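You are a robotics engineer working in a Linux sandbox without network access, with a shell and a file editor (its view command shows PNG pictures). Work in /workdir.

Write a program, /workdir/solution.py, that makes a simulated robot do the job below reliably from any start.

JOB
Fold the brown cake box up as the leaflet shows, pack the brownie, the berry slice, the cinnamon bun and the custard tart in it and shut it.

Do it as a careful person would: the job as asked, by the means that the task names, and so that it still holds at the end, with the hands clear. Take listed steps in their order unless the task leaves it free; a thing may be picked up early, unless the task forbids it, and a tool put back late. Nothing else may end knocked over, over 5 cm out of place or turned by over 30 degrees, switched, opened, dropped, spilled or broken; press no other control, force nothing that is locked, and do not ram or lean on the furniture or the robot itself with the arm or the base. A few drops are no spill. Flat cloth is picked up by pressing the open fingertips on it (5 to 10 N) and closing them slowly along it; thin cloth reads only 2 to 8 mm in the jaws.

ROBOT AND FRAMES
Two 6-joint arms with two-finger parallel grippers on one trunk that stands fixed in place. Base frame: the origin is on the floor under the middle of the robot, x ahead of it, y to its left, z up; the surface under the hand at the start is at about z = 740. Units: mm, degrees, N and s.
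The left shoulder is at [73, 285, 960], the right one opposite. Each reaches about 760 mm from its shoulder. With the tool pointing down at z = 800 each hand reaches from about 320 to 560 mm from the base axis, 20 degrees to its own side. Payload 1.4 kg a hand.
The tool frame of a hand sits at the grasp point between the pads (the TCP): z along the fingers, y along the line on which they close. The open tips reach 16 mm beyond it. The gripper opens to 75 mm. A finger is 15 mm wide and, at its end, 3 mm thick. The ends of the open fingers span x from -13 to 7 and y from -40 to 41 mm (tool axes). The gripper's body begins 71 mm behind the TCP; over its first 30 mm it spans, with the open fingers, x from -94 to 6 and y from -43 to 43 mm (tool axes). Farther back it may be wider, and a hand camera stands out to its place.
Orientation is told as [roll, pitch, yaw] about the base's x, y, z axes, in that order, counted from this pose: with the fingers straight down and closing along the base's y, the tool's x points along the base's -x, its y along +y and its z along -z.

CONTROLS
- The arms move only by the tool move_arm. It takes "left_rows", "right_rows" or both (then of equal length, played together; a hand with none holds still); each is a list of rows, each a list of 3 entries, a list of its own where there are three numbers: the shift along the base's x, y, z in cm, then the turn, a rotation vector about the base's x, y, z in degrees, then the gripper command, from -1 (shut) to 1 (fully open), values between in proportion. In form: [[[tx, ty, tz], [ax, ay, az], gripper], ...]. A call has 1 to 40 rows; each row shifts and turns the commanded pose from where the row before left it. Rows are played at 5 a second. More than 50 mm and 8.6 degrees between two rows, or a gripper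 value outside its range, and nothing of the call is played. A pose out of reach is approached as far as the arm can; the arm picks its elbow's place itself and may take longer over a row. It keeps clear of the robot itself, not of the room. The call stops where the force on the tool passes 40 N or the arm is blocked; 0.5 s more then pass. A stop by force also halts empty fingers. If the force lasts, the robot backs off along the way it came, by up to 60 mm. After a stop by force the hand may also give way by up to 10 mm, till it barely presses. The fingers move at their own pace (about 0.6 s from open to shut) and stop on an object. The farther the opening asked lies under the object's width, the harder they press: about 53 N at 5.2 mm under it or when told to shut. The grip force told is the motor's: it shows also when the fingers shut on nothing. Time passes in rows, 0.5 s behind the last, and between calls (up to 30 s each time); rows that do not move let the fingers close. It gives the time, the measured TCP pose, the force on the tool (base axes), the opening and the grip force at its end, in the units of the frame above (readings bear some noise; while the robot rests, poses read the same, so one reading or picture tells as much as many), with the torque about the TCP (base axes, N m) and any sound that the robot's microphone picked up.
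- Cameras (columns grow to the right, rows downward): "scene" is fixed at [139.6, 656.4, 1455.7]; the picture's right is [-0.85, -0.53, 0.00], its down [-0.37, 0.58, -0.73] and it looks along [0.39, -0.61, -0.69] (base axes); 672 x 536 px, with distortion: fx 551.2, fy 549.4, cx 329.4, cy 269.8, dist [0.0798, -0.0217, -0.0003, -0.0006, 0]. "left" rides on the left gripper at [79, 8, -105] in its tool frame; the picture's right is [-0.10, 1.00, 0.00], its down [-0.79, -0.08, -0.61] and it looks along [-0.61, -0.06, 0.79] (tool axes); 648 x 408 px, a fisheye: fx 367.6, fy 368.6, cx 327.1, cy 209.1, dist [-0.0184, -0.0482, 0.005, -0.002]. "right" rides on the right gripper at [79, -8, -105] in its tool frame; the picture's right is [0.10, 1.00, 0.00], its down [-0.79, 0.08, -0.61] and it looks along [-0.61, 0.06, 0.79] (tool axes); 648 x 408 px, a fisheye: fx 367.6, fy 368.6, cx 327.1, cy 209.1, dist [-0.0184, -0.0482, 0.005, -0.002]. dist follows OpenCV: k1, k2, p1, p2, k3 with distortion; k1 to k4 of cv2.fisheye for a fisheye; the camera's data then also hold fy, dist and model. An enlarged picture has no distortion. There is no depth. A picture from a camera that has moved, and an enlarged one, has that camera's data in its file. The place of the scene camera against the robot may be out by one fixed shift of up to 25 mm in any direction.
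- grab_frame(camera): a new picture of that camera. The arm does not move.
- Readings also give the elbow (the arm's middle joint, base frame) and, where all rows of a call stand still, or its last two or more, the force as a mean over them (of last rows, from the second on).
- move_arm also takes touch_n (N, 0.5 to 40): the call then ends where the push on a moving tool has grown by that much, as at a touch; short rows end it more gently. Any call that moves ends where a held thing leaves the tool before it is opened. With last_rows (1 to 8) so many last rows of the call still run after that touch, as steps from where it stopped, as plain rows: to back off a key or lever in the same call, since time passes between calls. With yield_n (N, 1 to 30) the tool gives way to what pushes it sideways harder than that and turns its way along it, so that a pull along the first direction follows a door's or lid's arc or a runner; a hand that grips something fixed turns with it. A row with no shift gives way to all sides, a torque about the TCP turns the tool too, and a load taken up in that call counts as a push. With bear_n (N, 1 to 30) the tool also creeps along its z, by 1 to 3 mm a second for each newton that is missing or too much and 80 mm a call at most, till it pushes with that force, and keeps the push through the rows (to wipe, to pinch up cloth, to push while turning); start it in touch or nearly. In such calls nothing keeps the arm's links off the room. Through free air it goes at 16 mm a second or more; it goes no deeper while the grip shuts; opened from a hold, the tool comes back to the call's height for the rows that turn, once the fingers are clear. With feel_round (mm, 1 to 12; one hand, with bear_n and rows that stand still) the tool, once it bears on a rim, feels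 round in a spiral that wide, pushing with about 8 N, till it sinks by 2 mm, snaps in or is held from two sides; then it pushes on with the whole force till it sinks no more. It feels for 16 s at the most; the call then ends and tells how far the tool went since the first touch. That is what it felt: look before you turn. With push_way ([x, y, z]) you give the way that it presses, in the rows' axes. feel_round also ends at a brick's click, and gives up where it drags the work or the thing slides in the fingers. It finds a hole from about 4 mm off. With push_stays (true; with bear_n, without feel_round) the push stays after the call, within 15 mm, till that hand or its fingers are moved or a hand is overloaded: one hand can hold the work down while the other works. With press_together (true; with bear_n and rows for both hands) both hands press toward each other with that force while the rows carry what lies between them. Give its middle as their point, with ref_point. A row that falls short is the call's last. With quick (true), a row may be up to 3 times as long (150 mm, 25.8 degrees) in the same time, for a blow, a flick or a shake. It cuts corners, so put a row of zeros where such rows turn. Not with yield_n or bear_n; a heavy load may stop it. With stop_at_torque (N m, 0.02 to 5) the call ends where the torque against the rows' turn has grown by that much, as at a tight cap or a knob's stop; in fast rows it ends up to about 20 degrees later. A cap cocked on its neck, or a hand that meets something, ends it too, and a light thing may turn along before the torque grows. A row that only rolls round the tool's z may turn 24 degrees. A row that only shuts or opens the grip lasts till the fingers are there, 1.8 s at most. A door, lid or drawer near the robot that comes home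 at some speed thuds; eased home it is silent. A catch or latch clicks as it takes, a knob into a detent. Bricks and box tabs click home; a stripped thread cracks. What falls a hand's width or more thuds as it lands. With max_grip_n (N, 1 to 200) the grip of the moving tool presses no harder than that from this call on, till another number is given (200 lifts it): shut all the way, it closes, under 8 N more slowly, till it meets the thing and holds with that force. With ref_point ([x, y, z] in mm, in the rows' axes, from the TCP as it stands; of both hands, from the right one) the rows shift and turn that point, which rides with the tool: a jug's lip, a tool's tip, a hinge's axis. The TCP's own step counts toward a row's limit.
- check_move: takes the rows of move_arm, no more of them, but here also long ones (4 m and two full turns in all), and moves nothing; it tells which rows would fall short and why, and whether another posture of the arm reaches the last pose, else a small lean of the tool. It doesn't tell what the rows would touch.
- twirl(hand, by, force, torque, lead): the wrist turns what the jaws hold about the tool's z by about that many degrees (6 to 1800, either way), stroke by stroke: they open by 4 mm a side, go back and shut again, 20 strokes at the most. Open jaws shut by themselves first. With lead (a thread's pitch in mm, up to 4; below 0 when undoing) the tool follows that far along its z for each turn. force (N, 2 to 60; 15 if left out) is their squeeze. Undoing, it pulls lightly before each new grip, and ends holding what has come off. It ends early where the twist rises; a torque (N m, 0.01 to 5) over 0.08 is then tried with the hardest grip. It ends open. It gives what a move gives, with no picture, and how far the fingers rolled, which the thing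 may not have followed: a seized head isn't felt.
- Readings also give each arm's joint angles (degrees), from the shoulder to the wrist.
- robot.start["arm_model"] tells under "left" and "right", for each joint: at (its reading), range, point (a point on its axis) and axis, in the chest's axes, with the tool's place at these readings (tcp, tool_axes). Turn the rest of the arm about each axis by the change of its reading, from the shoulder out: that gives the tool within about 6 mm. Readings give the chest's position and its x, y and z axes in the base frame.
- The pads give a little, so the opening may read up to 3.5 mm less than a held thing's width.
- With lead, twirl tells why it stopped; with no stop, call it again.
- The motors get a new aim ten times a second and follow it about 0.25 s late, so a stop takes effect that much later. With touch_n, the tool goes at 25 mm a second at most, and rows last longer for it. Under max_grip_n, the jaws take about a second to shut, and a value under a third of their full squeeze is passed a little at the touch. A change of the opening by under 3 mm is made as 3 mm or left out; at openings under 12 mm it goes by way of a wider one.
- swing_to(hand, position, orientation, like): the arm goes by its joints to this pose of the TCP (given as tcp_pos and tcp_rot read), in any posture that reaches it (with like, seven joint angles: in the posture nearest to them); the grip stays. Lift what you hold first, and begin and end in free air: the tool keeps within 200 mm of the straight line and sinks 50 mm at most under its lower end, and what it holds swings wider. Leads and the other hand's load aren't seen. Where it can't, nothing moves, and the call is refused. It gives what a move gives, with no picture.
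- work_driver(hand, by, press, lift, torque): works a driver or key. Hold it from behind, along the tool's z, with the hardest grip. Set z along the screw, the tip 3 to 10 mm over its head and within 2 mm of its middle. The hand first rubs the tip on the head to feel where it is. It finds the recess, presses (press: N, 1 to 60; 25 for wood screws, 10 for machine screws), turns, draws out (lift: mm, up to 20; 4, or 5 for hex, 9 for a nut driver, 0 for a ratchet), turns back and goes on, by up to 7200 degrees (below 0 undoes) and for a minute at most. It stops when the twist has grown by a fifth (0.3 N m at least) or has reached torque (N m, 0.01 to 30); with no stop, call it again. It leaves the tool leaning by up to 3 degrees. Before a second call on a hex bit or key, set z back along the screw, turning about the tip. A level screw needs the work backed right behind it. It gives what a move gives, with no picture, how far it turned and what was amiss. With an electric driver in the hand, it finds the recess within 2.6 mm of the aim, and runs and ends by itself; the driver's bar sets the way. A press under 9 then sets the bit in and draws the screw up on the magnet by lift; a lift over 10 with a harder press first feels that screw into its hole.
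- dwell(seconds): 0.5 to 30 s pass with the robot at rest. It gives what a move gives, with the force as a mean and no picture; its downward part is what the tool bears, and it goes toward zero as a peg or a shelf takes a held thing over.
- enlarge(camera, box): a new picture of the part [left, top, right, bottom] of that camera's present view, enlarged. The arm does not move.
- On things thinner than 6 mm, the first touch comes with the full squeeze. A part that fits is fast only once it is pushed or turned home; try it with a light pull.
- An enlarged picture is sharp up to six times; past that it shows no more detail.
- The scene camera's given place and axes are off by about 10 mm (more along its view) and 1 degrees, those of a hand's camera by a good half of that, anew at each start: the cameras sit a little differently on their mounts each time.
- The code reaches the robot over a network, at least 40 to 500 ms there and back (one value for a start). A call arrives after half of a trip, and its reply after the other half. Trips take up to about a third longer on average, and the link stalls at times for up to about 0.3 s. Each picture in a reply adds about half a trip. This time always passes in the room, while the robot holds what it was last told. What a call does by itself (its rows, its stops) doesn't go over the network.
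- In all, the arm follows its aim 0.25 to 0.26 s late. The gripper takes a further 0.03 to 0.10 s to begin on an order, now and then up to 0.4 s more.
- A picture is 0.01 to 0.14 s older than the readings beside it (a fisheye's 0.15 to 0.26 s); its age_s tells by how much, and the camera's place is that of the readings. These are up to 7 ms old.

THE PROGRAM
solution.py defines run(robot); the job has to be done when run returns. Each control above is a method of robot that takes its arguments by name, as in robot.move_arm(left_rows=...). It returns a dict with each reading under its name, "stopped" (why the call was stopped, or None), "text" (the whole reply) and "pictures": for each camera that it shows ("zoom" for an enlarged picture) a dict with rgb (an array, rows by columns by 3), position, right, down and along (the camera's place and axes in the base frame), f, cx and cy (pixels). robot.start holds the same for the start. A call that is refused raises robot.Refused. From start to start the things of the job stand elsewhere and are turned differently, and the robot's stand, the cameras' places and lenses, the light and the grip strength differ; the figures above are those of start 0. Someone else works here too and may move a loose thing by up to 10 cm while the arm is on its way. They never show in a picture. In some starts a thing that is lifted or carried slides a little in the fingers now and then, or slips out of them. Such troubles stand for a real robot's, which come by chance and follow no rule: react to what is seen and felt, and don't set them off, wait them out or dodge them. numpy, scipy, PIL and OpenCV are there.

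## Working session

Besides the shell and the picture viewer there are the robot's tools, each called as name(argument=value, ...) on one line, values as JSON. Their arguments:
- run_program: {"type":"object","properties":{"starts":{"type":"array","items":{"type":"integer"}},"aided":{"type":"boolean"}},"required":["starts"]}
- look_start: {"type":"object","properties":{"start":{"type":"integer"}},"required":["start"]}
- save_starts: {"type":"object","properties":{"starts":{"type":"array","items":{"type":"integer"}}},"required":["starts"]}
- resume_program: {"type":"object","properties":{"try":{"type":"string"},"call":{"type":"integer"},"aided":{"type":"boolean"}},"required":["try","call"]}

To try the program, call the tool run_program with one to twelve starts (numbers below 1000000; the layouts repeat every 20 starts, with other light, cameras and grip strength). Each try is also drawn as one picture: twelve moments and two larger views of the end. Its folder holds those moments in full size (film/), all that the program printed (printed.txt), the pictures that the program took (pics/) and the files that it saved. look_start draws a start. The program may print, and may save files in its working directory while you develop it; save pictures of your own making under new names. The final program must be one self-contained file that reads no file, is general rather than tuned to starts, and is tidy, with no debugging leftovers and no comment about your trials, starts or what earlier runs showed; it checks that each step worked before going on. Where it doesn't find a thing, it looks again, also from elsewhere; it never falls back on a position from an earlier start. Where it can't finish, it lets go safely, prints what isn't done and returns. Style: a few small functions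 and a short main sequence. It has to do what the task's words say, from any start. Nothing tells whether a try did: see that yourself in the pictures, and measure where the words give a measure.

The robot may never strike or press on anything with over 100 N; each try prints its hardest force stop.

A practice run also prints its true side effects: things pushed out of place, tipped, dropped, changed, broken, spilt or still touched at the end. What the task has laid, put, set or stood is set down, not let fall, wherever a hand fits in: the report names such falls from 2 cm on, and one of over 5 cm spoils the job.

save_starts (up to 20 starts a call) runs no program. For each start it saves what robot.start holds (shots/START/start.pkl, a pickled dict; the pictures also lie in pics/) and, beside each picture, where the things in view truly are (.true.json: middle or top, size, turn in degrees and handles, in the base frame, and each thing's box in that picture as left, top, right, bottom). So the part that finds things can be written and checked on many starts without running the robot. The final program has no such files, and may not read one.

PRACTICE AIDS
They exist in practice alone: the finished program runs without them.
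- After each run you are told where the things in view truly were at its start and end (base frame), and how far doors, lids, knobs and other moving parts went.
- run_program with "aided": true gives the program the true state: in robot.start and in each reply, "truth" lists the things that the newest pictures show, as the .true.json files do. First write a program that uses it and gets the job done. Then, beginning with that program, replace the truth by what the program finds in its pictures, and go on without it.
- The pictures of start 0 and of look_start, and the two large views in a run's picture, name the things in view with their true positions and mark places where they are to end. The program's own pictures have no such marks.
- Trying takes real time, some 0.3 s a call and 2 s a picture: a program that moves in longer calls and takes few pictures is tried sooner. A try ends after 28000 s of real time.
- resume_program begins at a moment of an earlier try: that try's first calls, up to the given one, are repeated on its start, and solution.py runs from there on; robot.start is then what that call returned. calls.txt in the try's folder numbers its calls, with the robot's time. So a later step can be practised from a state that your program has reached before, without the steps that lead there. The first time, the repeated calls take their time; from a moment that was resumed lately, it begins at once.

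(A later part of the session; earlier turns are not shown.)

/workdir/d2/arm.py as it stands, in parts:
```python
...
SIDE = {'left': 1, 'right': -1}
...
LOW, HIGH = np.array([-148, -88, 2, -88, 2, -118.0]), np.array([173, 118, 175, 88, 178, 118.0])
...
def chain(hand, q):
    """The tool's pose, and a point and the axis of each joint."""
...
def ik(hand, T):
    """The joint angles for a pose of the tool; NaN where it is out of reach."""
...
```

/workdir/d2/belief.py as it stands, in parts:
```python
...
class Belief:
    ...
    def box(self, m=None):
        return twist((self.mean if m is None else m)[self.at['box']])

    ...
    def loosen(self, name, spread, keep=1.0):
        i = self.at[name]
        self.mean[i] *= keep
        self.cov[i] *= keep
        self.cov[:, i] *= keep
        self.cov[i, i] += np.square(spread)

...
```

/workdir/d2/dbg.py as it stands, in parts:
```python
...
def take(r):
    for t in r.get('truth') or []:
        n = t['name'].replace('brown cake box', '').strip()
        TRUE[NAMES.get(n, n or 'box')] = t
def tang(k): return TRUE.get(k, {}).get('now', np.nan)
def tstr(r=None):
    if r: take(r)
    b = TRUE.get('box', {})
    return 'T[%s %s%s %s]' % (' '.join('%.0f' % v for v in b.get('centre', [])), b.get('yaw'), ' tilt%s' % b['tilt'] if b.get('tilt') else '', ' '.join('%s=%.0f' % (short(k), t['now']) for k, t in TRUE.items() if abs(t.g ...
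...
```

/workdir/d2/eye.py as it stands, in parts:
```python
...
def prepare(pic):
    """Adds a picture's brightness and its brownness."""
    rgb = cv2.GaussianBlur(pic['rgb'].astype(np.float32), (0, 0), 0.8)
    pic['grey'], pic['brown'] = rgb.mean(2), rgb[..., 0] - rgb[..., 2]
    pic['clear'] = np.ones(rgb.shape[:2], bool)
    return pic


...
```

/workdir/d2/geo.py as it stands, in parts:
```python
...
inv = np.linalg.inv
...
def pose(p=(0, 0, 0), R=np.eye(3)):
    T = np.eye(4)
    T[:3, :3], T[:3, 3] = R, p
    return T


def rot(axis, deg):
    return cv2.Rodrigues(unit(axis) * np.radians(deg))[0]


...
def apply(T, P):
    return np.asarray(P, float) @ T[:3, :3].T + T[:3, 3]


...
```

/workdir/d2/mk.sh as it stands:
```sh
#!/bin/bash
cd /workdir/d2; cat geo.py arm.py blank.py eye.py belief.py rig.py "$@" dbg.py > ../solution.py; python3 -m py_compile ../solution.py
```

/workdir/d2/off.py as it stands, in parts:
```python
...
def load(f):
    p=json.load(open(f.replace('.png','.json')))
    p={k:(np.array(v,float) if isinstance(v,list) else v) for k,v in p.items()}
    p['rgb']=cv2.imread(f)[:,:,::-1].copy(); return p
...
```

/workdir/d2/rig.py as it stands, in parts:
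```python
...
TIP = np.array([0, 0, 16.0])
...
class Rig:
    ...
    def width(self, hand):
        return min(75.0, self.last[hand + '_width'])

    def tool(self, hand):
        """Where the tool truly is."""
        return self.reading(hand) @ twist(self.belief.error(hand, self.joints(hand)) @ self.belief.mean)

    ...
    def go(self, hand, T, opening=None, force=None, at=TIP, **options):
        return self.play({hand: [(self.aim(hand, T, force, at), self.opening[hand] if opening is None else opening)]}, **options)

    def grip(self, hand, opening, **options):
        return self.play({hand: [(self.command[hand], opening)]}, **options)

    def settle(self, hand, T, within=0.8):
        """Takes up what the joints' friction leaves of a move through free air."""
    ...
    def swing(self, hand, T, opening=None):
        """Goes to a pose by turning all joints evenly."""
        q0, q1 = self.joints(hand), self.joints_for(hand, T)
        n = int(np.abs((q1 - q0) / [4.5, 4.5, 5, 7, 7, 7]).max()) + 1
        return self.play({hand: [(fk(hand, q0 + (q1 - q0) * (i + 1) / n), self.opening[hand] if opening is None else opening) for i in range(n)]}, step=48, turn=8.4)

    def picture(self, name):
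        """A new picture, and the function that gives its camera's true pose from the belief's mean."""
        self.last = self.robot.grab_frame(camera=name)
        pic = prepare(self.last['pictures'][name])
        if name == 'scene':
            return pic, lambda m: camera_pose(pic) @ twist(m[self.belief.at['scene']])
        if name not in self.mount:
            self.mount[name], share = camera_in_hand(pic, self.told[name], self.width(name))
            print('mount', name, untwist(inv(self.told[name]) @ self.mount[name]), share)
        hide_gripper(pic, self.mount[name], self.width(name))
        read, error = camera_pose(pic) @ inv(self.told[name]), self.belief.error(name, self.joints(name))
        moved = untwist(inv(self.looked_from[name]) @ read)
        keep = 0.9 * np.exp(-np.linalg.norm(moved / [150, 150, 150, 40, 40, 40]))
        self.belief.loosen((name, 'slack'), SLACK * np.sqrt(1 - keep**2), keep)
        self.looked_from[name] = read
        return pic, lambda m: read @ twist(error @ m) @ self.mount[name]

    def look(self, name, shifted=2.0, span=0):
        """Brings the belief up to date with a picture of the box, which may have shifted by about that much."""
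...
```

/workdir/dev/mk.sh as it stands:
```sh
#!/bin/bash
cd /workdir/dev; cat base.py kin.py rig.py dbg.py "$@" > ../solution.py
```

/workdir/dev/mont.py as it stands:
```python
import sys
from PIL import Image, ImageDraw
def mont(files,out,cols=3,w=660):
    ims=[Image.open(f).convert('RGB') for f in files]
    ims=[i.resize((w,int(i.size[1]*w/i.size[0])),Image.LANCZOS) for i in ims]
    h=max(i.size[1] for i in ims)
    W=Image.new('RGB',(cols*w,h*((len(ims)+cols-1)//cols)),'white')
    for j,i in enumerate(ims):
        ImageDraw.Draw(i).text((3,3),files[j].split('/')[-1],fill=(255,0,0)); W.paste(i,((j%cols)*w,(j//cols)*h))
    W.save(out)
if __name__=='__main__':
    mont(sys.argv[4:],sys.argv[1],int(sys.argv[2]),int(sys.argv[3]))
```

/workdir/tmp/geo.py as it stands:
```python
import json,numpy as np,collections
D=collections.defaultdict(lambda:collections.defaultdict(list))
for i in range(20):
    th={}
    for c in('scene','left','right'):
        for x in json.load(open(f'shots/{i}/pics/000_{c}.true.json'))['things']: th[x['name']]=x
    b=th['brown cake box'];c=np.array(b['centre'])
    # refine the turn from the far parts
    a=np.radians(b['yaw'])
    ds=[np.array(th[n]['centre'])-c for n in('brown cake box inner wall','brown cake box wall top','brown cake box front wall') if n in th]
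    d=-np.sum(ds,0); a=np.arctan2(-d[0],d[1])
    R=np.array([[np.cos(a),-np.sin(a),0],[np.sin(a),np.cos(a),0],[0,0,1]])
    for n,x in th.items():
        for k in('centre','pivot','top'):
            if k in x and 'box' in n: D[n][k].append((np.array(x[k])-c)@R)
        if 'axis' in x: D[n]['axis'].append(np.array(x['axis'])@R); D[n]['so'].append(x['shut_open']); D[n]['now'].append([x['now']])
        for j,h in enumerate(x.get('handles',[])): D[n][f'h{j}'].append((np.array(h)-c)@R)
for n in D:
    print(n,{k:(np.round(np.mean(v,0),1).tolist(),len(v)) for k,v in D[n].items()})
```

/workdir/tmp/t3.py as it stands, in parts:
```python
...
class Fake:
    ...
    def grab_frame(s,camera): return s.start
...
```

```bash
cd /workdir && cat >> d2/arm.py <<'EOF'


def hand_balls(hand, width):
    """Balls (x, y, z, radius) that cover the gripper, in the tool's frame."""
    finger = np.array([[0, 1.5, 12, 5], [-6, 2.5, 0, 9], [-8, 4, -18, 12], [-6, 9, -40, 14], [-30, 7, -38, 13], [-8, 11, -60, 16], [-38, 10, -60, 15], [-70, 8, -64, 14]])
    half = np.vstack([finger + [0, width / 2, 0, 0], [[x, 28, -88, 24] for x in (-12, -45, -78)]])
    middle = [[-44, 0, z, 33] for z in (-115, -145, -170)] + [[-88, 0, -115, 22], [79, 8 * SIDE[hand], -108, 22], [45, 0, -125, 12], [12, 0, -135, 12]]
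    return np.vstack([half, half * [1, -1, 1, 1], middle])


def balls(hand, q, width):
    """Balls that cover the gripper and the arm, in the base frame."""
    T, (_, shoulder, elbow, wrist, centre, _), axes = chain(hand, q)
    b, up = hand_balls(hand, width), SIDE[hand] * axes[4]
    b[:, :3] = apply(T, b[:, :3])
    links = [centre + 45 * up, (centre + wrist) / 2 + 25 * up, *np.linspace(wrist, elbow, 6), *np.linspace(elbow, shoulder, 5)[1:4]]
    return np.vstack([b, np.c_[links, [36, 34, 40] + [42] * 8]])


def gap(a, b):
    return (np.linalg.norm(a[:, None, :3] - b[None, :, :3], axis=2) - a[:, None, 3] - b[None, :, 3]).min()


def chest_gap(b):
    beyond = np.maximum(0, np.maximum([-100, -440, 780] - b[:-3, :3], b[:-3, :3] - [160, 440, 838]))
    return (np.linalg.norm(beyond, axis=1) - b[:-3, 3]).min()


def margin(q):
    """Degrees to the nearest end of a joint's range."""
    return np.nan_to_num(np.minimum(q - LOW, HIGH - q).min(), nan=-99)
EOF
cat > d2/lib.py <<'EOF'


def held(c, lean, tilt):
    """The tool's axes in a flap's frame (x outward, z up): closing along x, its camera toward c * y, leaning toward the camera, tilted inward."""
    return rot(Y, -tilt) @ rot(X, -c * lean) @ np.column_stack([c * Y, c * X, -Z])


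def tip_of(c, which, width, lean):
    """The lowest corner of the outer (1) or inner (-1) pad."""
    return np.array([np.interp(lean, [-5, 5], [-5, 6.5]), c * which * width / 2, 16])


def placed(frame, R, point, at):
    return frame @ pose(np.asarray(point, float) - R @ at, R)
EOF
cat > tmp/t4.py <<'EOF'
import os; os.environ['MODS']='geo arm blank eye belief rig lib dbg'
exec(open('d2/off.py').read())
for name,(x,y,a) in dict(l3=(283,-35,-13),l1=(342,42,4),l10=(368,164,2),l7=(458,45,-2),l5=(423,240,2)).items():
  B=pose([x,y,740],rot(Z,a))
  for s in (1,-1):
    F=B@pose([s*86.5,0,0],rot(Z,90-90*s))
    for la,lb in ((0,45),(15,40),(30,30),(40,15),(45,0)):
        qa=ik('left',placed(F,held(s,la,0),[51,s*75,0],tip_of(s,1,60,la)))
        qb=ik('right',placed(F,held(-s,lb,0),[51,-s*75,0],tip_of(-s,1,60,lb)))
        if np.isnan(qa[0]+qb[0]): print(name,s,la,lb,'nan',margin(qa),margin(qb)); continue
        A,Bb=balls('left',qa,60),balls('right',qb,60)
        print(name,s,la,lb,'marg %.0f %.0f gap %.0f chest %.0f %.0f'%(margin(qa),margin(qb),gap(A,Bb),chest_gap(A),chest_gap(Bb)))
EOF
python3 tmp/t4.py
```

```text
l3 1 0 45 marg 37 39 gap 34 chest 176 145
l3 1 15 40 marg 49 41 gap 50 chest 182 146
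l3 1 30 30 marg 52 48 gap 60 chest 188 149
l3 1 40 15 marg 50 59 gap 50 chest 192 154
l3 1 45 0 marg 45 52 gap 34 chest 195 157
l3 -1 0 45 marg 50 -2 gap 34 chest -18 -24
l3 -1 15 40 marg 38 3 gap 50 chest -16 -24
l3 -1 30 30 marg 26 12 gap 60 chest -15 -23
l3 -1 40 15 marg 20 28 gap 50 chest -15 -19
l3 -1 45 0 marg 18 43 gap 32 chest -14 -18
l1 1 0 45 marg 42 46 gap 34 chest 228 241
l1 1 15 40 marg 54 51 gap 50 chest 227 240
l1 1 30 30 marg 54 57 gap 60 chest 225 239
l1 1 40 15 marg 50 44 gap 50 chest 224 238
l1 1 45 0 marg 45 28 gap 34 chest 224 207
l1 -1 0 45 marg 45 25 gap 34 chest 13 26
l1 -1 15 40 marg 33 28 gap 50 chest 12 26
l1 -1 30 30 marg 21 35 gap 60 chest 11 25
l1 -1 40 15 marg 14 48 gap 50 chest 10 23
l1 -1 45 0 marg 11 57 gap 34 chest 10 22
l10 1 0 45 marg 44 52 gap 34 chest 256 222
l10 1 15 40 marg 38 53 gap 50 chest 256 216
l10 1 30 30 marg 32 40 gap 60 chest 255 188
l10 1 40 15 nan 26.756178820231682 -99.0
l10 1 45 0 nan 23.758554317043618 -99.0
l10 -1 0 45 marg 29 50 gap 34 chest 41 48
l10 -1 15 40 marg 24 55 gap 50 chest 41 48
l10 -1 30 30 marg 21 65 gap 60 chest 40 47
l10 -1 40 15 marg 22 59 gap 50 chest 40 46
l10 -1 45 0 marg 19 36 gap 33 chest 39 46
l7 1 0 45 nan -99.0 46.72887559718374
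l7 1 15 40 nan -99.0 45.041678126399425
l7 1 30 30 marg 30 29 gap 60 chest 219 195
l7 1 40 15 nan 34.90131125875581 -99.0
l7 1 45 0 nan 36.66253323144861 -99.0
l7 -1 0 45 marg 55 47 gap 34 chest 136 129
l7 -1 15 40 marg 57 50 gap 50 chest 136 130
l7 -1 30 30 marg 49 58 gap 60 chest 137 130
l7 -1 40 15 marg 46 62 gap 50 chest 138 131
l7 -1 45 0 marg 45 45 gap 34 chest 138 131
l5 1 0 45 nan 33.17254455410958 -99.0
l5 1 15 40 nan 27.90225562706246 -99.0
l5 1 30 30 nan 21.000066824164435 -99.0
l5 1 40 15 nan 15.294283362514719 -99.0
l5 1 45 0 nan 11.898387208404003 -99.0
l5 -1 0 45 marg 36 63 gap 34 chest 96 103
l5 -1 15 40 marg 28 66 gap 50 chest 96 103
l5 -1 30 30 marg 15 63 gap 60 chest 95 102
l5 -1 40 15 marg 5 37 gap 50 chest 95 101
l5 -1 45 0 nan -0.09308918700504876 -99.0
```

```bash
cd /workdir && cat > d2/e1.py <<'EOF'


def trial(rig):
    rig.look('left', span=250); rig.look('scene', shifted=0)
    s = 1
    def F(): return rig.belief.box() @ pose([s * 86.5, 0, 0], rot(Z, 90 - 90 * s))
    C = {'left': s, 'right': -s}; LEAN = {'left': 20, 'right': 35}
    def put(h, which, x, z, tilt, w, force=(0, 0, 0), y=72, **kw):
        c = C[h]; at = tip_of(c, which, w, LEAN[h])
        T = placed(F(), held(c, LEAN[h], tilt), [x, c * y, z], at)
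        rig.go(h, T, w, F()[:3, :3] @ force, at, **kw)
        return T
    def tip(h, which): return apply(inv(F()) @ rig.tool(h), tip_of(C[h], which, rig.width(h), LEAN[h]))
    def tell(h, what):
        r = rig.last
        print(what, h[0], tip(h, -1), tip(h, 1), 'w%.1f/%.0fN' % (r[h + '_width'], r[h + '_gripper_force']), 'F', np.round(-np.array(r[h + '_ft_force']) @ F()[:3, :3]), tstr())
    def see(h, *free):
        for k in free: rig.belief.loosen(k, 10)
        rig.look(h, shifted=1)
    for h in ('left', 'right'):
        rig.swing(h, placed(F(), held(C[h], LEAN[h], 0), [20, C[h] * 130, 130], TIP))
        rig.look(h, shifted=5, span=30)
    for h in ('left', 'right'):
        put(h, 1, 58, 30, -5, 66); see(h)
        T = put(h, 1, 58, 8, -5, 66, step=10); rig.settle(h, T); see(h); tell(h, 'hover')
    A, B = 'left', 'right'
    put(A, 1, 56, 0, -6, 66, (0, 0, -3), step=5, wait=1); tell(A, 'touch')
    put(A, -1, -10, 3, -3.5, 66, (0, 0, -14), step=5, wait=1); tell(A, 'press'); see(A); tell(A, 'press')
    rig.grip(A, 0, max_grip_n=9, wait=5); tell(A, 'shut')
    i, w = tip(A, -1), rig.width(A)
    def tiltto(h, t, f=14):
        c = C[h]; at = tip_of(c, -1, rig.width(h), LEAN[h])
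        rig.go(h, placed(F(), held(c, LEAN[h], t), [i[0], i[1], 3], at), None, F()[:3, :3] @ [0, 0, -f], at, turn=3); tell(h, 'tilt %d' % t)
    for t in (0, 2, 4, 6):
        tiltto(A, t)
        if tang(('side', s)) >= 5: break
    put(B, 1, 56, 0, -6, 66, (0, 0, -3), step=5, wait=1); tell(B, 'touch')
    put(B, -1, -10, 3, -3.5, 66, (0, 0, -10), step=5, wait=1); tell(B, 'press'); see(B, ('side', s)); tell(B, 'press')
    rig.grip(B, 0, max_grip_n=9, wait=5); tell(B, 'shut')
    rig.grip(A, 75, wait=2); put(A, -1, -20, 80, 0, 75, y=130); tell(B, 'A off')
    i = tip(B, -1)
    for t in (0, 4, 8, 12, 16, 20, 25, 30, 35):
        tiltto(B, t)
    see(B, ('side', s))
    rig.grip(B, 75, wait=3); tell(B, 'open')
    rig.last = rig.robot.dwell(seconds=5); take(rig.last); tell(B, 'later')
    rig.look('scene')
EOF
d2/mk.sh lib.py e1.py
```

```text
(no output)
```

run_program(starts=[21], aided=true)

```text
start 21: the program crashed; ended at 0 s after 1 calls; force stops 0; side effects: none; picture: runs/019_start21/film.png
truly, at the start (base frame, mm): brown cake box middle [342.0, 42.0, 741.0], turned 4.0 degrees; brownie middle [450.0, -200.0, 759.0], turned 31.0 degrees; brown cake box inside top [342.0, 44.0, 743.0], turned 4.0 degrees; berry slice middle [529.0, -158.0, 759.0], turned 25.0 degrees; cinnamon bun middle [495.0, -283.0, 761.0], turned 48.0 degrees; custard tart middle [572.0, -240.0, 759.0], turned 28.0 degrees; brown cake box left side middle [230.0, 34.0, 741.0], turned to -0.0 degrees (shut 90.0, open 0.0); brown cake box left front ear middle [239.0, -83.0, 741.0], turned to -0.0 degrees (shut 90.0, open 0.0); brown cake box left back ear middle [222.0, 151.0, 741.0], turned to 0.0 degrees (shut 90.0, open 0.0); brown cake box front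 wall middle [351.0, -75.0, 741.0], turned to -0.0 degrees (shut 90.0, open 0.0); brown cake box back wall middle [334.0, 159.0, 741.0], turned to -0.0 degrees (shut 90.0, open 0.0); brown cake box inner wall middle [355.0, -132.0, 741.0], turned to 0.0 degrees (shut 90.0, open 0.0); brown cake box wall top middle [353.0, -104.0, 741.0], turned to -0.0 degrees (shut 90.0, open 0.0); brown cake box right side middle [454.0, 50.0, 741.0], turned to 0.0 degrees (shut 90.0, open 0.0); serving slate middle [512.0, -220.0, 744.0], turned 28.0 degrees; brown cake box right front ear middle [463.0, -67.0, 741.0], turned to -0.0 degrees (shut 90.0, open 0.0)
truly, at the end (base frame, mm): brown cake box middle [342.0, 42.0, 741.0], turned 4.0 degrees; brownie middle [450.0, -200.0, 759.0], turned 31.0 degrees; brown cake box inside top [342.0, 44.0, 743.0], turned 4.0 degrees; berry slice middle [529.0, -158.0, 759.0], turned 25.0 degrees; cinnamon bun middle [495.0, -283.0, 761.0], turned 48.0 degrees; custard tart middle [572.0, -240.0, 759.0], turned 28.0 degrees; brown cake box left side middle [230.0, 34.0, 741.0], turned to -0.0 degrees (shut 90.0, open 0.0); brown cake box left front ear middle [239.0, -83.0, 741.0], turned to -0.0 degrees (shut 90.0, open 0.0); brown cake box left back ear middle [222.0, 151.0, 741.0], turned to 0.0 degrees (shut 90.0, open 0.0); brown cake box front wall middle [351.0, -75.0, 741.0], turned to -0.0 degrees (shut 90.0, open 0.0); brown cake box back wall middle [334.0, 159.0, 741.0], turned to -0.0 degrees (shut 90.0, open 0.0); brown cake box inner wall middle [355.0, -132.0, 741.0], turned to 0.0 degrees (shut 90.0, open 0.0); brown cake box wall top middle [353.0, -104.0, 741.0], turned to -0.0 degrees (shut 90.0, open 0.0); brown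 cake box right side middle [454.0, 50.0, 741.0], turned to 0.0 degrees (shut 90.0, open 0.0); serving slate middle [512.0, -220.0, 744.0], turned 28.0 degrees; brown cake box right front ear middle [463.0, -67.0, 741.0], turned to -0.0 degrees (shut 90.0, open 0.0)
truly, parts that move: brown cake box left side turns from 90 (shut) to 0 (open) degrees: -0 at the start, -0 to -0 on the way, -0 at the end; brown cake box left front ear turns from 90 (shut) to 0 (open) degrees: -0 at the start, -0 to -0 on the way, -0 at the end; brown cake box left back ear turns from 90 (shut) to 0 (open) degrees: 0 at the start, 0 to 0 on the way, 0 at the end; brown cake box front wall turns from 90 (shut) to 0 (open) degrees: -0 at the start, -0 to -0 on the way, -0 at the end; brown cake box back wall turns from 90 (shut) to 0 (open) degrees: -0 at the start, -0 to -0 on the way, -0 at the end; brown cake box inner wall turns from 90 (shut) to 0 (open) degrees: 0 at the start, 0 to 0 on the way, 0 at the end; brown cake box wall top turns from 90 (shut) to 0 (open) degrees: -0 at the start, -0 to -0 on the way, -0 at the end; brown cake box right side turns from 90 (shut) to 0 (open) degrees: 0 at the start, 0 to 0 on the way, 0 at the end
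Traceback (most recent call last):
  File "solution.py", line 684, in run
    try: trial(rig)
         ~~~~~^^^^^
  File "solution.py", line 595, in trial
    rig.look('left', span=250); rig.look('scene', shifted=0)
    ~~~~~~~~^^^^^^^^^^^^^^^^^^
  File "solution.py", line 568, in look
    pic, camera = self.picture(name)
                  ~~~~~~~~~~~~^^^^^^
  File "solution.py", line 556, in picture
    self.mount[name], share = camera_in_hand(pic, self.told[name], self.width(name))
                                                                   ~~~~~~~~~~^^^^^^
  File "solution.py", line 482, in width
    return min(75.0, self.last[hand + '_width'])
                     ~~~~~~~~~^^^^^^^^^^^^^^^^^
KeyError: 'left_width'
```

```bash
cd /workdir && python3 - <<'EOF'
import pickle
L=pickle.load(open('runs/012_start21/log.pkl','rb'))
print(type(L),len(L)); e=L[0]; print(e.keys() if isinstance(e,dict) else type(e))
for e in L[:3]:
    r=e.get('r',e) if isinstance(e,dict) else e
    print({k:(v if not isinstance(v,(dict,list)) or k.endswith(('pos','rot')) else '...') for k,v in (r.items() if isinstance(r,dict) else [])})
EOF
cat dev/e3.py; cat runs/018_start23/calls.txt | head -5 | cut -c1-300
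```

```text
<class 'list'> 132
dict_keys(['cmd', 'kw', 'hands', 'r'])
{'stopped': None, 'text': "clock: 3.4\nleft_tcp_pos: [297.9, 419.1, 938.5]\nleft_tcp_rot: [0.1, 0.4, 0.2]\nleft_ft_force: [1.5, 0.6, 0.2]\nleft_moment: [0.0, 0.01, 0.04]\nleft_width: 75.0\nleft_gripper_force: 0.0\nleft_joint angles: [-22.8, 8.4, 0.0, 105.0, 66.8, 90.2, -22.6]\nleft_elbow: [114.0, 323.0, 1220.9]\nright_tcp_pos: [336.7, -266.3, 951.6]\nright_tcp_rot: [0.3, 0.0, 0.2]\nright_ft_force: [-0.3, -0.4, -0.2]\nright_moment: [-0.01, -0.03, 0.01]\nright_width: 75.0\nright_gripper_force: 0.1\nright_joint angles: [5.9, 11.2, 0.0, 98.6, 70.1, 89.7, 5.7]\nright_elbow: [130.9, -293.0, 1219.1]\nleft joints allow a turn about the tool's z of: [100.0, -150.0]\nchest position: [0.1, 0.1, 960.0]\nchest axes: [[1.0, 0.0, 0.0], [0.0, 1.0, 0.0], [0.0, 0.0, 1.0]]", 'clock': 3.4, 'left_tcp_pos': [297.9, 419.1, 938.5], 'left_tcp_rot': [0.1, 0.4, 0.2], 'left_ft_force': '...', 'left_moment': '...', 'left_width': 75.0, 'left_gripper_force': 0.0, 'left_joint angles': '...', 'left_elbow': '...', 'right_tcp_pos': [336.7, -266.3, 951.6], 'right_tcp_rot': [0.3, 0.0, 0.2], 'right_ft_force': '...', 'right_moment': '...', 'right_width': 75.0, 'right_gripper_force': 0.1, 'right_joint angles': '...', 'right_elbow': '...', "left joints allow a turn about the tool's z of": '...', 'chest position': '...', 'chest axes': '...', 'truth': '...'}
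{'stopped': None, 'text': "clock: 5.3\nleft_tcp_pos: [298.1, 418.9, 938.4]\nleft_tcp_rot: [0.0, 0.4, 0.2]\nleft_ft_force: [1.5, 0.2, -0.4]\nleft_moment: [0.02, 0.05, 0.01]\nleft_width: 75.0\nleft_gripper_force: 0.0\nleft_joint angles: [-22.8, 8.5, 0.0, 105.1, 66.8, 90.2, -22.6]\nleft_elbow: [114.0, 323.0, 1220.9]\nright_tcp_pos: [299.9, -420.3, 940.4]\nright_tcp_rot: [0.0, 0.1, -0.3]\nright_ft_force: [2.0, -0.7, 0.7]\nright_moment: [-0.03, 0.04, -0.02]\nright_width: 75.0\nright_gripper_force: 0.0\nright_joint angles: [-23.0, 8.7, 0.0, 104.3, 67.2, 90.0, -22.7]\nright_elbow: [115.2, -323.0, 1221.0]\nright joints allow a turn about the tool's z of: [150.0, -100.0]\nchest position: [0.1, 0.1, 960.0]\nchest axes: [[1.0, 0.0, 0.0], [0.0, 1.0, 0.0], [0.0, 0.0, 1.0]]", 'clock': 5.3, 'left_tcp_pos': [298.1, 418.9, 938.4], 'left_tcp_rot': [0.0, 0.4, 0.2], 'left_ft_force': '...', 'left_moment': '...', 'left_width': 75.0, 'left_gripper_force': 0.0, 'left_joint angles': '...', 'left_elbow': '...', 'right_tcp_pos': [299.9, -420.3, 940.4], 'right_tcp_rot': [0.0, 0.1, -0.3], 'right_ft_force': '...', 'right_moment': '...', 'right_width': 75.0, 'right_gripper_force': 0.0, 'right_joint angles': '...', 'right_elbow': '...', "right joints allow a turn about the tool's z of": '...', 'chest position': '...', 'chest axes': '...', 'truth': '...'}
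{'stopped': None, 'text': "clock: 10.5\nleft_tcp_pos: [441.6, -2.6, 841.0]\nleft_tcp_rot: [30.3, 13.1, -109.8]\nleft_ft_force: [0.8, -0.9, -0.1]\nleft_moment: [0.0, 0.02, 0.03]\nleft_width: 75.0\nleft_gripper_force: 0.0\nleft_joint angles: [51.2, 41.1, 0.0, 90.9, 26.7, 115.5, -67.0]\nleft_elbow: [181.1, 148.9, 1159.1]\nright_tcp_pos: [299.8, -420.3, 940.4]\nright_tcp_rot: [0.0, 0.1, -0.3]\nright_ft_force: [1.7, -0.4, 0.3]\nright_moment: [0.0, 0.03, 0.02]\nright_width: 75.0\nright_gripper_force: 0.0\nright_joint angles: [-23.0, 8.7, 0.0, 104.3, 67.2, 90.0, -22.7]\nright_elbow: [115.2, -323.0, 1221.0]\nleft joints allow a turn about the tool's z of: [50.0, -190.0]\nchest position: [0.1, 0.1, 960.0]\nchest axes: [[1.0, 0.0, 0.0], [0.0, 1.0, 0.0], [0.0, 0.0, 1.0]]", 'clock': 10.5, 'left_tcp_pos': [441.6, -2.6, 841.0], 'left_tcp_rot': [30.3, 13.1, -109.8], 'left_ft_force': '...', 'left_moment': '...', 'left_width': 75.0, 'left_gripper_force': 0.0, 'left_joint angles': '...', 'left_elbow': '...', 'right_tcp_pos': [299.8, -420.3, 940.4], 'right_tcp_rot': [0.0, 0.1, -0.3], 'right_ft_force': '...', 'right_moment': '...', 'right_width': 75.0, 'right_gripper_force': 0.0, 'right_joint angles': '...', 'right_elbow': '...', "left joints allow a turn about the tool's z of": '...', 'chest position': '...', 'chest axes': '...', 'truth': '...'}
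import re
def run(robot):
    s=robot.start
    p0=np.array(s['left_tcp_pos']);R0=rpy2R(s['left_tcp_rot'])
    for y,z,R,name in [(200,z,aim(0,0,0),'down') for z in (660,690,720,760,790,820)]+[(200,z,aim(0,30,0),'t30') for z in (760,800,840)]+[(200,z,aim(0,0,-130),'rev') for z in (760,800)]+[(200,760,aim(0,0,-90),'side'),(200,760,aim(0,30,-90),'side30'),(520,760,aim(0,0,0),'y520'),(470,760,aim(0,0,0),'y470')]:
        p=np.array([380,y,z]);rv=Rot.from_matrix(R@R0.T).as_rotvec(degrees=True)
        rows=[[[(380-p0[0])/10,(y-p0[1])/10,-5],[0,0,0],1],[[0,0,(z-p0[2])/10+5],rv.tolist(),1]]+[[[-0.7,0,0],[0,0,0],1]]*38
        t=robot.check_move(left_rows=rows)['text']
        m=re.search(r'row (\d+)',t)
        x=380-7*(int(m.group(1))-2) if m else None
        print(name,y,z,x,None if x is None else np.round([x,y,z]+R@[79,8,-105]),t[:200].replace('\n',' '))
1 2.2 s move_arm
2 5.5 s move_arm
3 6.7 s move_arm
4 8.8 s move_arm
5 9.9 s move_arm
```

```bash
cd /workdir && python3 - <<'EOF'
import pickle
L=pickle.load(open('runs/012_start21/log.pkl','rb'))
for e in L[:12]:
    print(list(e.keys()), list(e['r'].keys())[:30] if 'r' in e else '')
    if 'cmd' not in e: print(e['r']['text']); break
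EOF
cat dev/dbg.py
```

```text
['cmd', 'kw', 'hands', 'r'] ['stopped', 'text', 'clock', 'left_tcp_pos', 'left_tcp_rot', 'left_ft_force', 'left_moment', 'left_width', 'left_gripper_force', 'left_joint angles', 'left_elbow', 'right_tcp_pos', 'right_tcp_rot', 'right_ft_force', 'right_moment', 'right_width', 'right_gripper_force', 'right_joint angles', 'right_elbow', "left joints allow a turn about the tool's z of", 'chest position', 'chest axes', 'truth']
['cmd', 'kw', 'hands', 'r'] ['stopped', 'text', 'clock', 'left_tcp_pos', 'left_tcp_rot', 'left_ft_force', 'left_moment', 'left_width', 'left_gripper_force', 'left_joint angles', 'left_elbow', 'right_tcp_pos', 'right_tcp_rot', 'right_ft_force', 'right_moment', 'right_width', 'right_gripper_force', 'right_joint angles', 'right_elbow', "right joints allow a turn about the tool's z of", 'chest position', 'chest axes', 'truth']
['cmd', 'kw', 'hands', 'r'] ['stopped', 'text', 'clock', 'left_tcp_pos', 'left_tcp_rot', 'left_ft_force', 'left_moment', 'left_width', 'left_gripper_force', 'left_joint angles', 'left_elbow', 'right_tcp_pos', 'right_tcp_rot', 'right_ft_force', 'right_moment', 'right_width', 'right_gripper_force', 'right_joint angles', 'right_elbow', "left joints allow a turn about the tool's z of", 'chest position', 'chest axes', 'truth']
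['cmd', 'kw', 'hands', 'r'] ['stopped', 'text', 'clock', 'left_tcp_pos', 'left_tcp_rot', 'left_ft_force', 'left_mean force', 'left_moment', 'left_width', 'left_gripper_force', 'left_joint angles', 'left_elbow', 'right_tcp_pos', 'right_tcp_rot', 'right_ft_force', 'right_mean force', 'right_moment', 'right_width', 'right_gripper_force', 'right_joint angles', 'right_elbow', "left joints allow a turn about the tool's z of", 'chest position', 'chest axes', 'truth']
['pic', 'cam', 'r', 'truth'] ['stopped', 'text', 'clock', 'left_tcp_pos', 'left_tcp_rot', 'left_ft_force', 'left_mean force', 'left_moment', 'left_width', 'left_gripper_force', 'left_joint angles', 'left_elbow', 'right_tcp_pos', 'right_tcp_rot', 'right_ft_force', 'right_mean force', 'right_moment', 'right_width', 'right_gripper_force', 'right_joint angles', 'right_elbow', "left joints allow a turn about the tool's z of", 'chest position', 'chest axes', 'truth']
clock: 11.5
left_tcp_pos: [441.6, -2.3, 840.8]
left_tcp_rot: [30.3, 13.2, -109.8]
left_ft_force: [0.6, -0.2, 1.3]
left_mean force: [0.01, -0.14, 0.34]
left_moment: [0.0, 0.02, 0.01]
left_width: 75.0
left_gripper_force: 0.1
left_joint angles: [51.2, 41.1, 0.0, 90.9, 26.7, 115.5, -67.0]
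left_elbow: [181.1, 148.9, 1159.1]
right_tcp_pos: [299.9, -420.3, 940.4]
right_tcp_rot: [0.0, 0.1, -0.3]
right_ft_force: [1.2, -0.3, -0.2]
right_mean force: [1.67, -0.83, 0.22]
right_moment: [0.01, 0.02, 0.0]
right_width: 75.0
right_gripper_force: 0.1
right_joint angles: [-23.0, 8.7, 0.0, 104.3, 67.2, 90.0, -22.7]
right_elbow: [115.2, -323.0, 1221.0]
left joints allow a turn about the tool's z of: [50.0, -190.0]
chest position: [0.1, 0.1, 960.0]
chest axes: [[1.0, 0.0, 0.0], [0.0, 1.0, 0.0], [0.0, 0.0, 1.0]]
SHORT={'left':'L','right':'R','front':'f','back':'b','ear':'e','side':'s','wall':'w','inner':'i','top':'t','lid':'l','wing':'W'}
def truth(r):
    return {t['name'].replace('brown cake box','').strip():t for t in r.get('truth',[])}
def tstr(r):
    T=truth(r); b=T.get('',{})
    return f"box {b.get('centre')} {b.get('yaw')} {b.get('tilt')} "+' '.join(f"{''.join(SHORT.get(w,w) for w in k.split())}={t['now']:.0f}" for k,t in T.items() if abs(t.get('now',0))>0.5)
def say(r,h):
    print(h[0],r['clock'],np.round(r[h+'_tcp_pos'],1),np.round(r[h+'_tcp_rot']),'F',np.round(r[h+'_ft_force']),'w',r[h+'_width'],[l[:110] for l in r['text'].split('\n') if not l.startswith(('left_','right_','chest','clock')) and 'joints allow' not in l] or '',tstr(r))
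def sync(rig,h):
    rig.cmd[h][0]=np.array(rig.last[h+'_tcp_pos'],float)
```

```bash
cd /workdir && python3 - <<'EOF'
s=open('d2/rig.py').read()
s=s.replace("""        self.last = self.robot.grab_frame(camera=name)
        pic = prepare(self.last['pictures'][name])
""","""        self.last = {**self.last, **self.robot.grab_frame(camera=name)}
        pic = prepare(self.last['pictures'][name])
""")
open('d2/rig.py','w').write(s)
s=open('d2/e1.py').read()
s=s.replace("rig.look('scene', shifted=0)","rig.look('scene', shifted=0); print(rig.last['text'], rig.last['pictures']['scene'].keys())",1)
open('d2/e1.py','w').write(s)
EOF
d2/mk.sh lib.py e1.py
```

```text
(no output)
```

run_program(starts=[21], aided=true)

```text
start 21: the program ran to its end; ended at 69 s after 46 calls; force stops 0; side effects: cake box is still touched; cake box right side is still touched; picture: runs/020_start21/film.png
truly, at the start (base frame, mm): brown cake box middle [342.0, 42.0, 741.0], turned 4.0 degrees; brownie middle [450.0, -200.0, 759.0], turned 31.0 degrees; brown cake box inside top [342.0, 44.0, 743.0], turned 4.0 degrees; berry slice middle [529.0, -158.0, 759.0], turned 25.0 degrees; cinnamon bun middle [495.0, -283.0, 761.0], turned 48.0 degrees; custard tart middle [572.0, -240.0, 759.0], turned 28.0 degrees; brown cake box left side middle [230.0, 34.0, 741.0], turned to -0.0 degrees (shut 90.0, open 0.0); brown cake box left front ear middle [239.0, -83.0, 741.0], turned to -0.0 degrees (shut 90.0, open 0.0); brown cake box left back ear middle [222.0, 151.0, 741.0], turned to 0.0 degrees (shut 90.0, open 0.0); brown cake box front wall middle [351.0, -75.0, 741.0], turned to -0.0 degrees (shut 90.0, open 0.0); brown cake box back wall middle [334.0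, 159.0, 741.0], turned to -0.0 degrees (shut 90.0, open 0.0); brown cake box inner wall middle [355.0, -132.0, 741.0], turned to 0.0 degrees (shut 90.0, open 0.0); brown cake box wall top middle [353.0, -104.0, 741.0], turned to -0.0 degrees (shut 90.0, open 0.0); brown cake box right side middle [454.0, 50.0, 741.0], turned to 0.0 degrees (shut 90.0, open 0.0); serving slate middle [512.0, -220.0, 744.0], turned 28.0 degrees; brown cake box right front ear middle [463.0, -67.0, 741.0], turned to -0.0 degrees (shut 90.0, open 0.0)
truly, at the end (base frame, mm): brown cake box middle [344.0, 42.0, 742.0], turned 5.0 degrees; brownie middle [450.0, -200.0, 759.0], turned 31.0 degrees; brown cake box inside top [344.0, 43.0, 743.0], turned 5.0 degrees; berry slice middle [529.0, -158.0, 759.0], turned 25.0 degrees; cinnamon bun middle [495.0, -283.0, 761.0], turned 48.0 degrees; custard tart middle [572.0, -240.0, 759.0], turned 28.0 degrees; brown cake box right front ear middle [464.0, -66.0, 748.0], turned to 0.0 degrees (shut 90.0, open 0.0); brown cake box right back ear middle [445.0, 167.0, 748.0], turned to 0.0 degrees (shut 90.0, open 0.0); brown cake box right side middle [455.0, 51.0, 748.0], turned to 14.7 degrees (shut 90.0, open 0.0); brown cake box back wall middle [334.0, 159.0, 742.0], turned to -0.0 degrees (shut 90.0, open 0.0); brown cake box front wall middle [354.0, -75.0, 742.0], turned to 0.0 degrees (shut 90.0, open 0.0); brown cake box right lid wing middle [426.0, 282.0, 742.0], turned to 0.0 degrees (shut 90.0, open 0.0); brown cake box wall top middle [356.0, -104.0, 742.0], turned to -0.0 degrees (shut 90.0, open 0.0); brown cake box inner wall middle [358.0, -132.0, 742.0], turned to -0.0 degrees (shut 90.0, open 0.0); brown cake box lid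 middle [325.0, 270.0, 742.0], turned to -0.0 degrees (shut 90.0, open 0.0); serving slate middle [512.0, -220.0, 744.0], turned 28.0 degrees
truly, parts that move: brown cake box left side turns from 90 (shut) to 0 (open) degrees: -0 at the start, -0 to -0 on the way, -0 at the end; brown cake box left front ear turns from 90 (shut) to 0 (open) degrees: -0 at the start, -0 to -0 on the way, -0 at the end; brown cake box left back ear turns from 90 (shut) to 0 (open) degrees: 0 at the start, 0 to 0 on the way, 0 at the end; brown cake box front wall turns from 90 (shut) to 0 (open) degrees: -0 at the start, -0 to -0 on the way, 0 at the end; brown cake box back wall turns from 90 (shut) to 0 (open) degrees: -0 at the start, -0 to -0 on the way, -0 at the end; brown cake box inner wall turns from 90 (shut) to 0 (open) degrees: 0 at the start, 0 to 0 on the way, -0 at the end; brown cake box wall top turns from 90 (shut) to 0 (open) degrees: -0 at the start, -0 to -0 on the way, -0 at the end; brown cake box right side turns from 90 (shut) to 0 (open) degrees: 0 at the start, 0 to 41.9 on the way, 14.7 at the end
.8  4.8] [56.7 72.3  1.1] w65.5/0N F [  3.   0. -16.] T[342 42 741 4.0 ]
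shut l [ 3.2 71.5  3.8] [51.4 71.1  1.5] w48.3/12N F [ -2.   0. -13.] T[344 42 741 4.0 ]
tilt 0 l [ 3.  71.7  3.8] [51.3 71.2  3.8] w48.3/11N F [ -2.   0. -17.] T[344 42 741 4.0 side+=3]
tilt 2 l [ 2.8 71.9  3.8] [51.1 71.4  5.4] w48.3/10N F [ -2.  -0. -19.] T[344 42 741 4.0 side+=5]
tilt 4 l [ 2.7 71.8  3.5] [50.8 71.4  6.8] w48.3/10N F [ -3.   0. -18.] T[344 42 741 4.0 side+=7]
touch r [ -9.8 -72.3   7.4] [ 55.7 -72.5   0.7] w65.9/0N F [-1. -1. -5.] T[344 42 741 4.0 side+=7]
press r [-10.2 -72.8   2.8] [ 55.2 -71.9  -1.1] w65.5/0N F [  2.   2. -13.] T[344 42 741 4.0 side+=7]
  v029 right 144/187 B[341 43 738.8 4.6 side+=6] T[344 42 741 4.0 side+=7]
press r [-11.6 -71.2   4.6] [ 53.8 -70.7   0.6] w65.5/0N F [  2.   2. -13.] T[344 42 741 4.0 side+=7]
shut r [  2.5 -70.    3.3] [ 50.5 -70.2   1.1] w48.1/8N F [-2.  2. -9.] T[344 42 741 4.0 side+=7]
  ! 50 ["left hand out of reach, approached as far as the arm can: row 1 (row 1: the arm can't take that pose from this posture; short by 0.0 mm and 3.0 degrees)"]
A off r [  2.3 -69.9   3.3] [ 50.1 -70.1   1.2] w47.9/7N F [ -1.   3. -11.] T[344 41 742 5.0 side+=7]
tilt 0 r [  2.  -70.2   2.7] [ 49.9 -70.4   2.3] w47.9/7N F [ -3.   3. -17.] T[344 41 742 5.0 side+=9]
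tilt 4 r [  2.  -70.4   2.7] [ 49.8 -70.6   5.9] w47.9/7N F [ -2.   2. -17.] T[344 41 741 5.0 side+=13]
tilt 8 r [  1.7 -70.4   2.6] [ 49.1 -70.6   9. ] w47.9/8N F [  0.   2. -16.] T[344 41 741 5.0 side+=17]
tilt 12 r [  2.3 -70.4   2.4] [ 48.5 -70.7  12.1] w47.2/11N F [  1.   2. -17.] T[344 41 741 5.0 side+=19]
tilt 16 r [  2.1 -70.6   2.7] [ 47.5 -70.9  15.5] w47.2/11N F [ -1.   3. -17.] T[344 41 741 5.0 side+=23]
tilt 20 r [  1.9 -70.4   2.8] [ 46.5 -70.8  18.4] w47.2/11N F [  0.   3. -18.] T[344 41 742 5.0 side+=27]
tilt 25 r [  2.  -70.4   2.9] [ 44.6 -70.8  22.2] w46.8/9N F [  0.   4. -18.] T[344 42 742 5.0 side+=32]
tilt 30 r [  1.8 -70.6   3. ] [ 42.5 -71.1  26. ] w46.8/9N F [  2.   4. -17.] T[344 42 742 5.0 side+=37]
tilt 35 r [  1.1 -70.7   2.8] [ 39.7 -71.2  29.2] w46.8/9N F [  2.   3. -17.] T[344 42 742 5.0 side+=42]
  v042 right 96/107 B[341 43 738.2 4.7 side+=40] T[344 42 742 5.0 side+=42]
open r [  0.9 -69.7   2.7] [ 59.7 -71.3  47.3] w73.9/0N F [  2.   3. -17.] T[344 42 742 5.0 side+=15]
later r [  0.9 -69.6   2.7] [ 59.7 -71.3  47.4] w73.9/0N F [  1.   3. -17.] T[344 42 742 5.0 side+=15]
  v044 scene 171/376 B[343 43 738.5 5.0 side+=40] T[344 42 742 5.0 side+=15]
```

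```bash
cd /workdir && head -32 runs/020_start21/printed.txt | cut -c1-250; cat runs/020_start21/calls.txt | tail -8; ls runs/020_start21; python3 dev/mont.py tmp/a.png 3 640 runs/020_start21/v0*_{left,right}.jpg
```

```text
mount left [-2.8  3.6 -0.  -0.3 -0.   0.4] 0.93
  v000 left 169/173 B[344 48 740.0 5.3 ] T[342 42 741 4.0 ]
  v001 scene 211/346 B[343 47 740.2 4.1 ] T[342 42 741 4.0 ]
taken dict_keys(['position', 'right', 'down', 'along', 'f', 'cx', 'cy', 'fy', 'dist', 'model', 'age_s', 'rgb', 'grey', 'brown', 'clear'])
  v003 left 116/157 B[335 45 739.9 4.4 ] T[342 42 741 4.0 ]
mount right [ 7.8  2.3 -3.1 -0.3  0.3  0.1] 0.94
  v005 right 168/183 B[340 42 739.9 5.0 ] T[342 42 741 4.0 ]
  v007 left 92/114 B[340 42 740.3 4.5 ] T[342 42 741 4.0 ]
  v013 left 98/126 B[340 42 740.1 4.5 ] T[342 42 741 4.0 ]
hover l [-10.1  73.   11. ] [55.5 72.9  5. ] w65.9/0N F [ 0.  0. -0.] T[342 42 741 4.0 ]
  v015 right 148/177 B[341 43 739.6 4.5 ] T[342 42 741 4.0 ]
  v019 right 162/179 B[342 42 739.6 4.4 ] T[342 42 741 4.0 ]
hover r [ -7.9 -70.1  13.1] [ 57.8 -70.2   7.5] w65.9/0N F [ 0.  0. -1.] T[342 42 741 4.0 ]
touch l [-10.5  73.4   7.9] [55.  73.6  0.8] w65.9/0N F [ 2. -2. -5.] T[342 42 741 4.0 ]
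press l [-10.8  74.6   3.1] [54.6 74.2 -0.6] w65.5/0N F [  3.   0. -16.] T[342 42 741 4.0 ]
  v022 left 78/101 B[340 43 739.2 4.5 ] T[342 42 741 4.0 ]
press l [-8.7 72.8  4.8] [56.7 72.3  1.1] w65.5/0N F [  3.   0. -16.] T[342 42 741 4.0 ]
shut l [ 3.2 71.5  3.8] [51.4 71.1  1.5] w48.3/12N F [ -2.   0. -13.] T[344 42 741 4.0 ]
tilt 0 l [ 3.  71.7  3.8] [51.3 71.2  3.8] w48.3/11N F [ -2.   0. -17.] T[344 42 741 4.0 side+=3]
tilt 2 l [ 2.8 71.9  3.8] [51.1 71.4  5.4] w48.3/10N F [ -2.  -0. -19.] T[344 42 741 4.0 side+=5]
tilt 4 l [ 2.7 71.8  3.5] [50.8 71.4  6.8] w48.3/10N F [ -3.   0. -18.] T[344 42 741 4.0 side+=7]
touch r [ -9.8 -72.3   7.4] [ 55.7 -72.5   0.7] w65.9/0N F [-1. -1. -5.] T[344 42 741 4.0 side+=7]
press r [-10.2 -72.8   2.8] [ 55.2 -71.9  -1.1] w65.5/0N F [  2.   2. -13.] T[344 42 741 4.0 side+=7]
  v029 right 144/187 B[341 43 738.8 4.6 side+=6] T[344 42 741 4.0 side+=7]
press r [-11.6 -71.2   4.6] [ 53.8 -70.7   0.6] w65.5/0N F [  2.   2. -13.] T[344 42 741 4.0 side+=7]
shut r [  2.5 -70.    3.3] [ 50.5 -70.2   1.1] w48.1/8N F [-2.  2. -9.] T[344 42 741 4.0 side+=7]
  ! 50 ["left hand out of reach, approached as far as the arm can: row 1 (row 1: the arm can't take that pose from this posture; short by 0.0 mm and 3.0 degrees)"]
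A off r [  2.3 -69.9   3.3] [ 50.1 -70.1   1.2] w47.9/7N F [ -1.   3. -11.] T[344 41 742 5.0 side+=7]
tilt 0 r [  2.  -70.2   2.7] [ 49.9 -70.4   2.3] w47.9/7N F [ -3.   3. -17.] T[344 41 742 5.0 side+=9]
tilt 4 r [  2.  -70.4   2.7] [ 49.8 -70.6   5.9] w47.9/7N F [ -2.   2. -17.] T[344 41 741 5.0 side+=13]
tilt 8 r [  1.7 -70.4   2.6] [ 49.1 -70.6   9. ] w47.9/8N F [  0.   2. -16.] T[344 41 741 5.0 side+=17]
tilt 12 r [  2.3 -70.4   2.4] [ 48.5 -70.7  12.1] w47.2/11N F [  1.   2. -17.] T[344 41 741 5.0 side+=19]
39 57.6 s move_arm
40 58.7 s move_arm
41 59.7 s move_arm
42 60.8 s move_arm
43 60.9 s grab_frame
44 62.8 s move_arm
45 68.5 s dwell
46 68.6 s grab_frame
calls.txt
film
film.png
log.pkl
pics
printed.txt
solution.py
v000_left.jpg
v001_scene.jpg
v003_left.jpg
v005_right.jpg
v007_left.jpg
v013_left.jpg
v015_right.jpg
v019_right.jpg
v022_left.jpg
v029_right.jpg
v042_right.jpg
v044_scene.jpg
```

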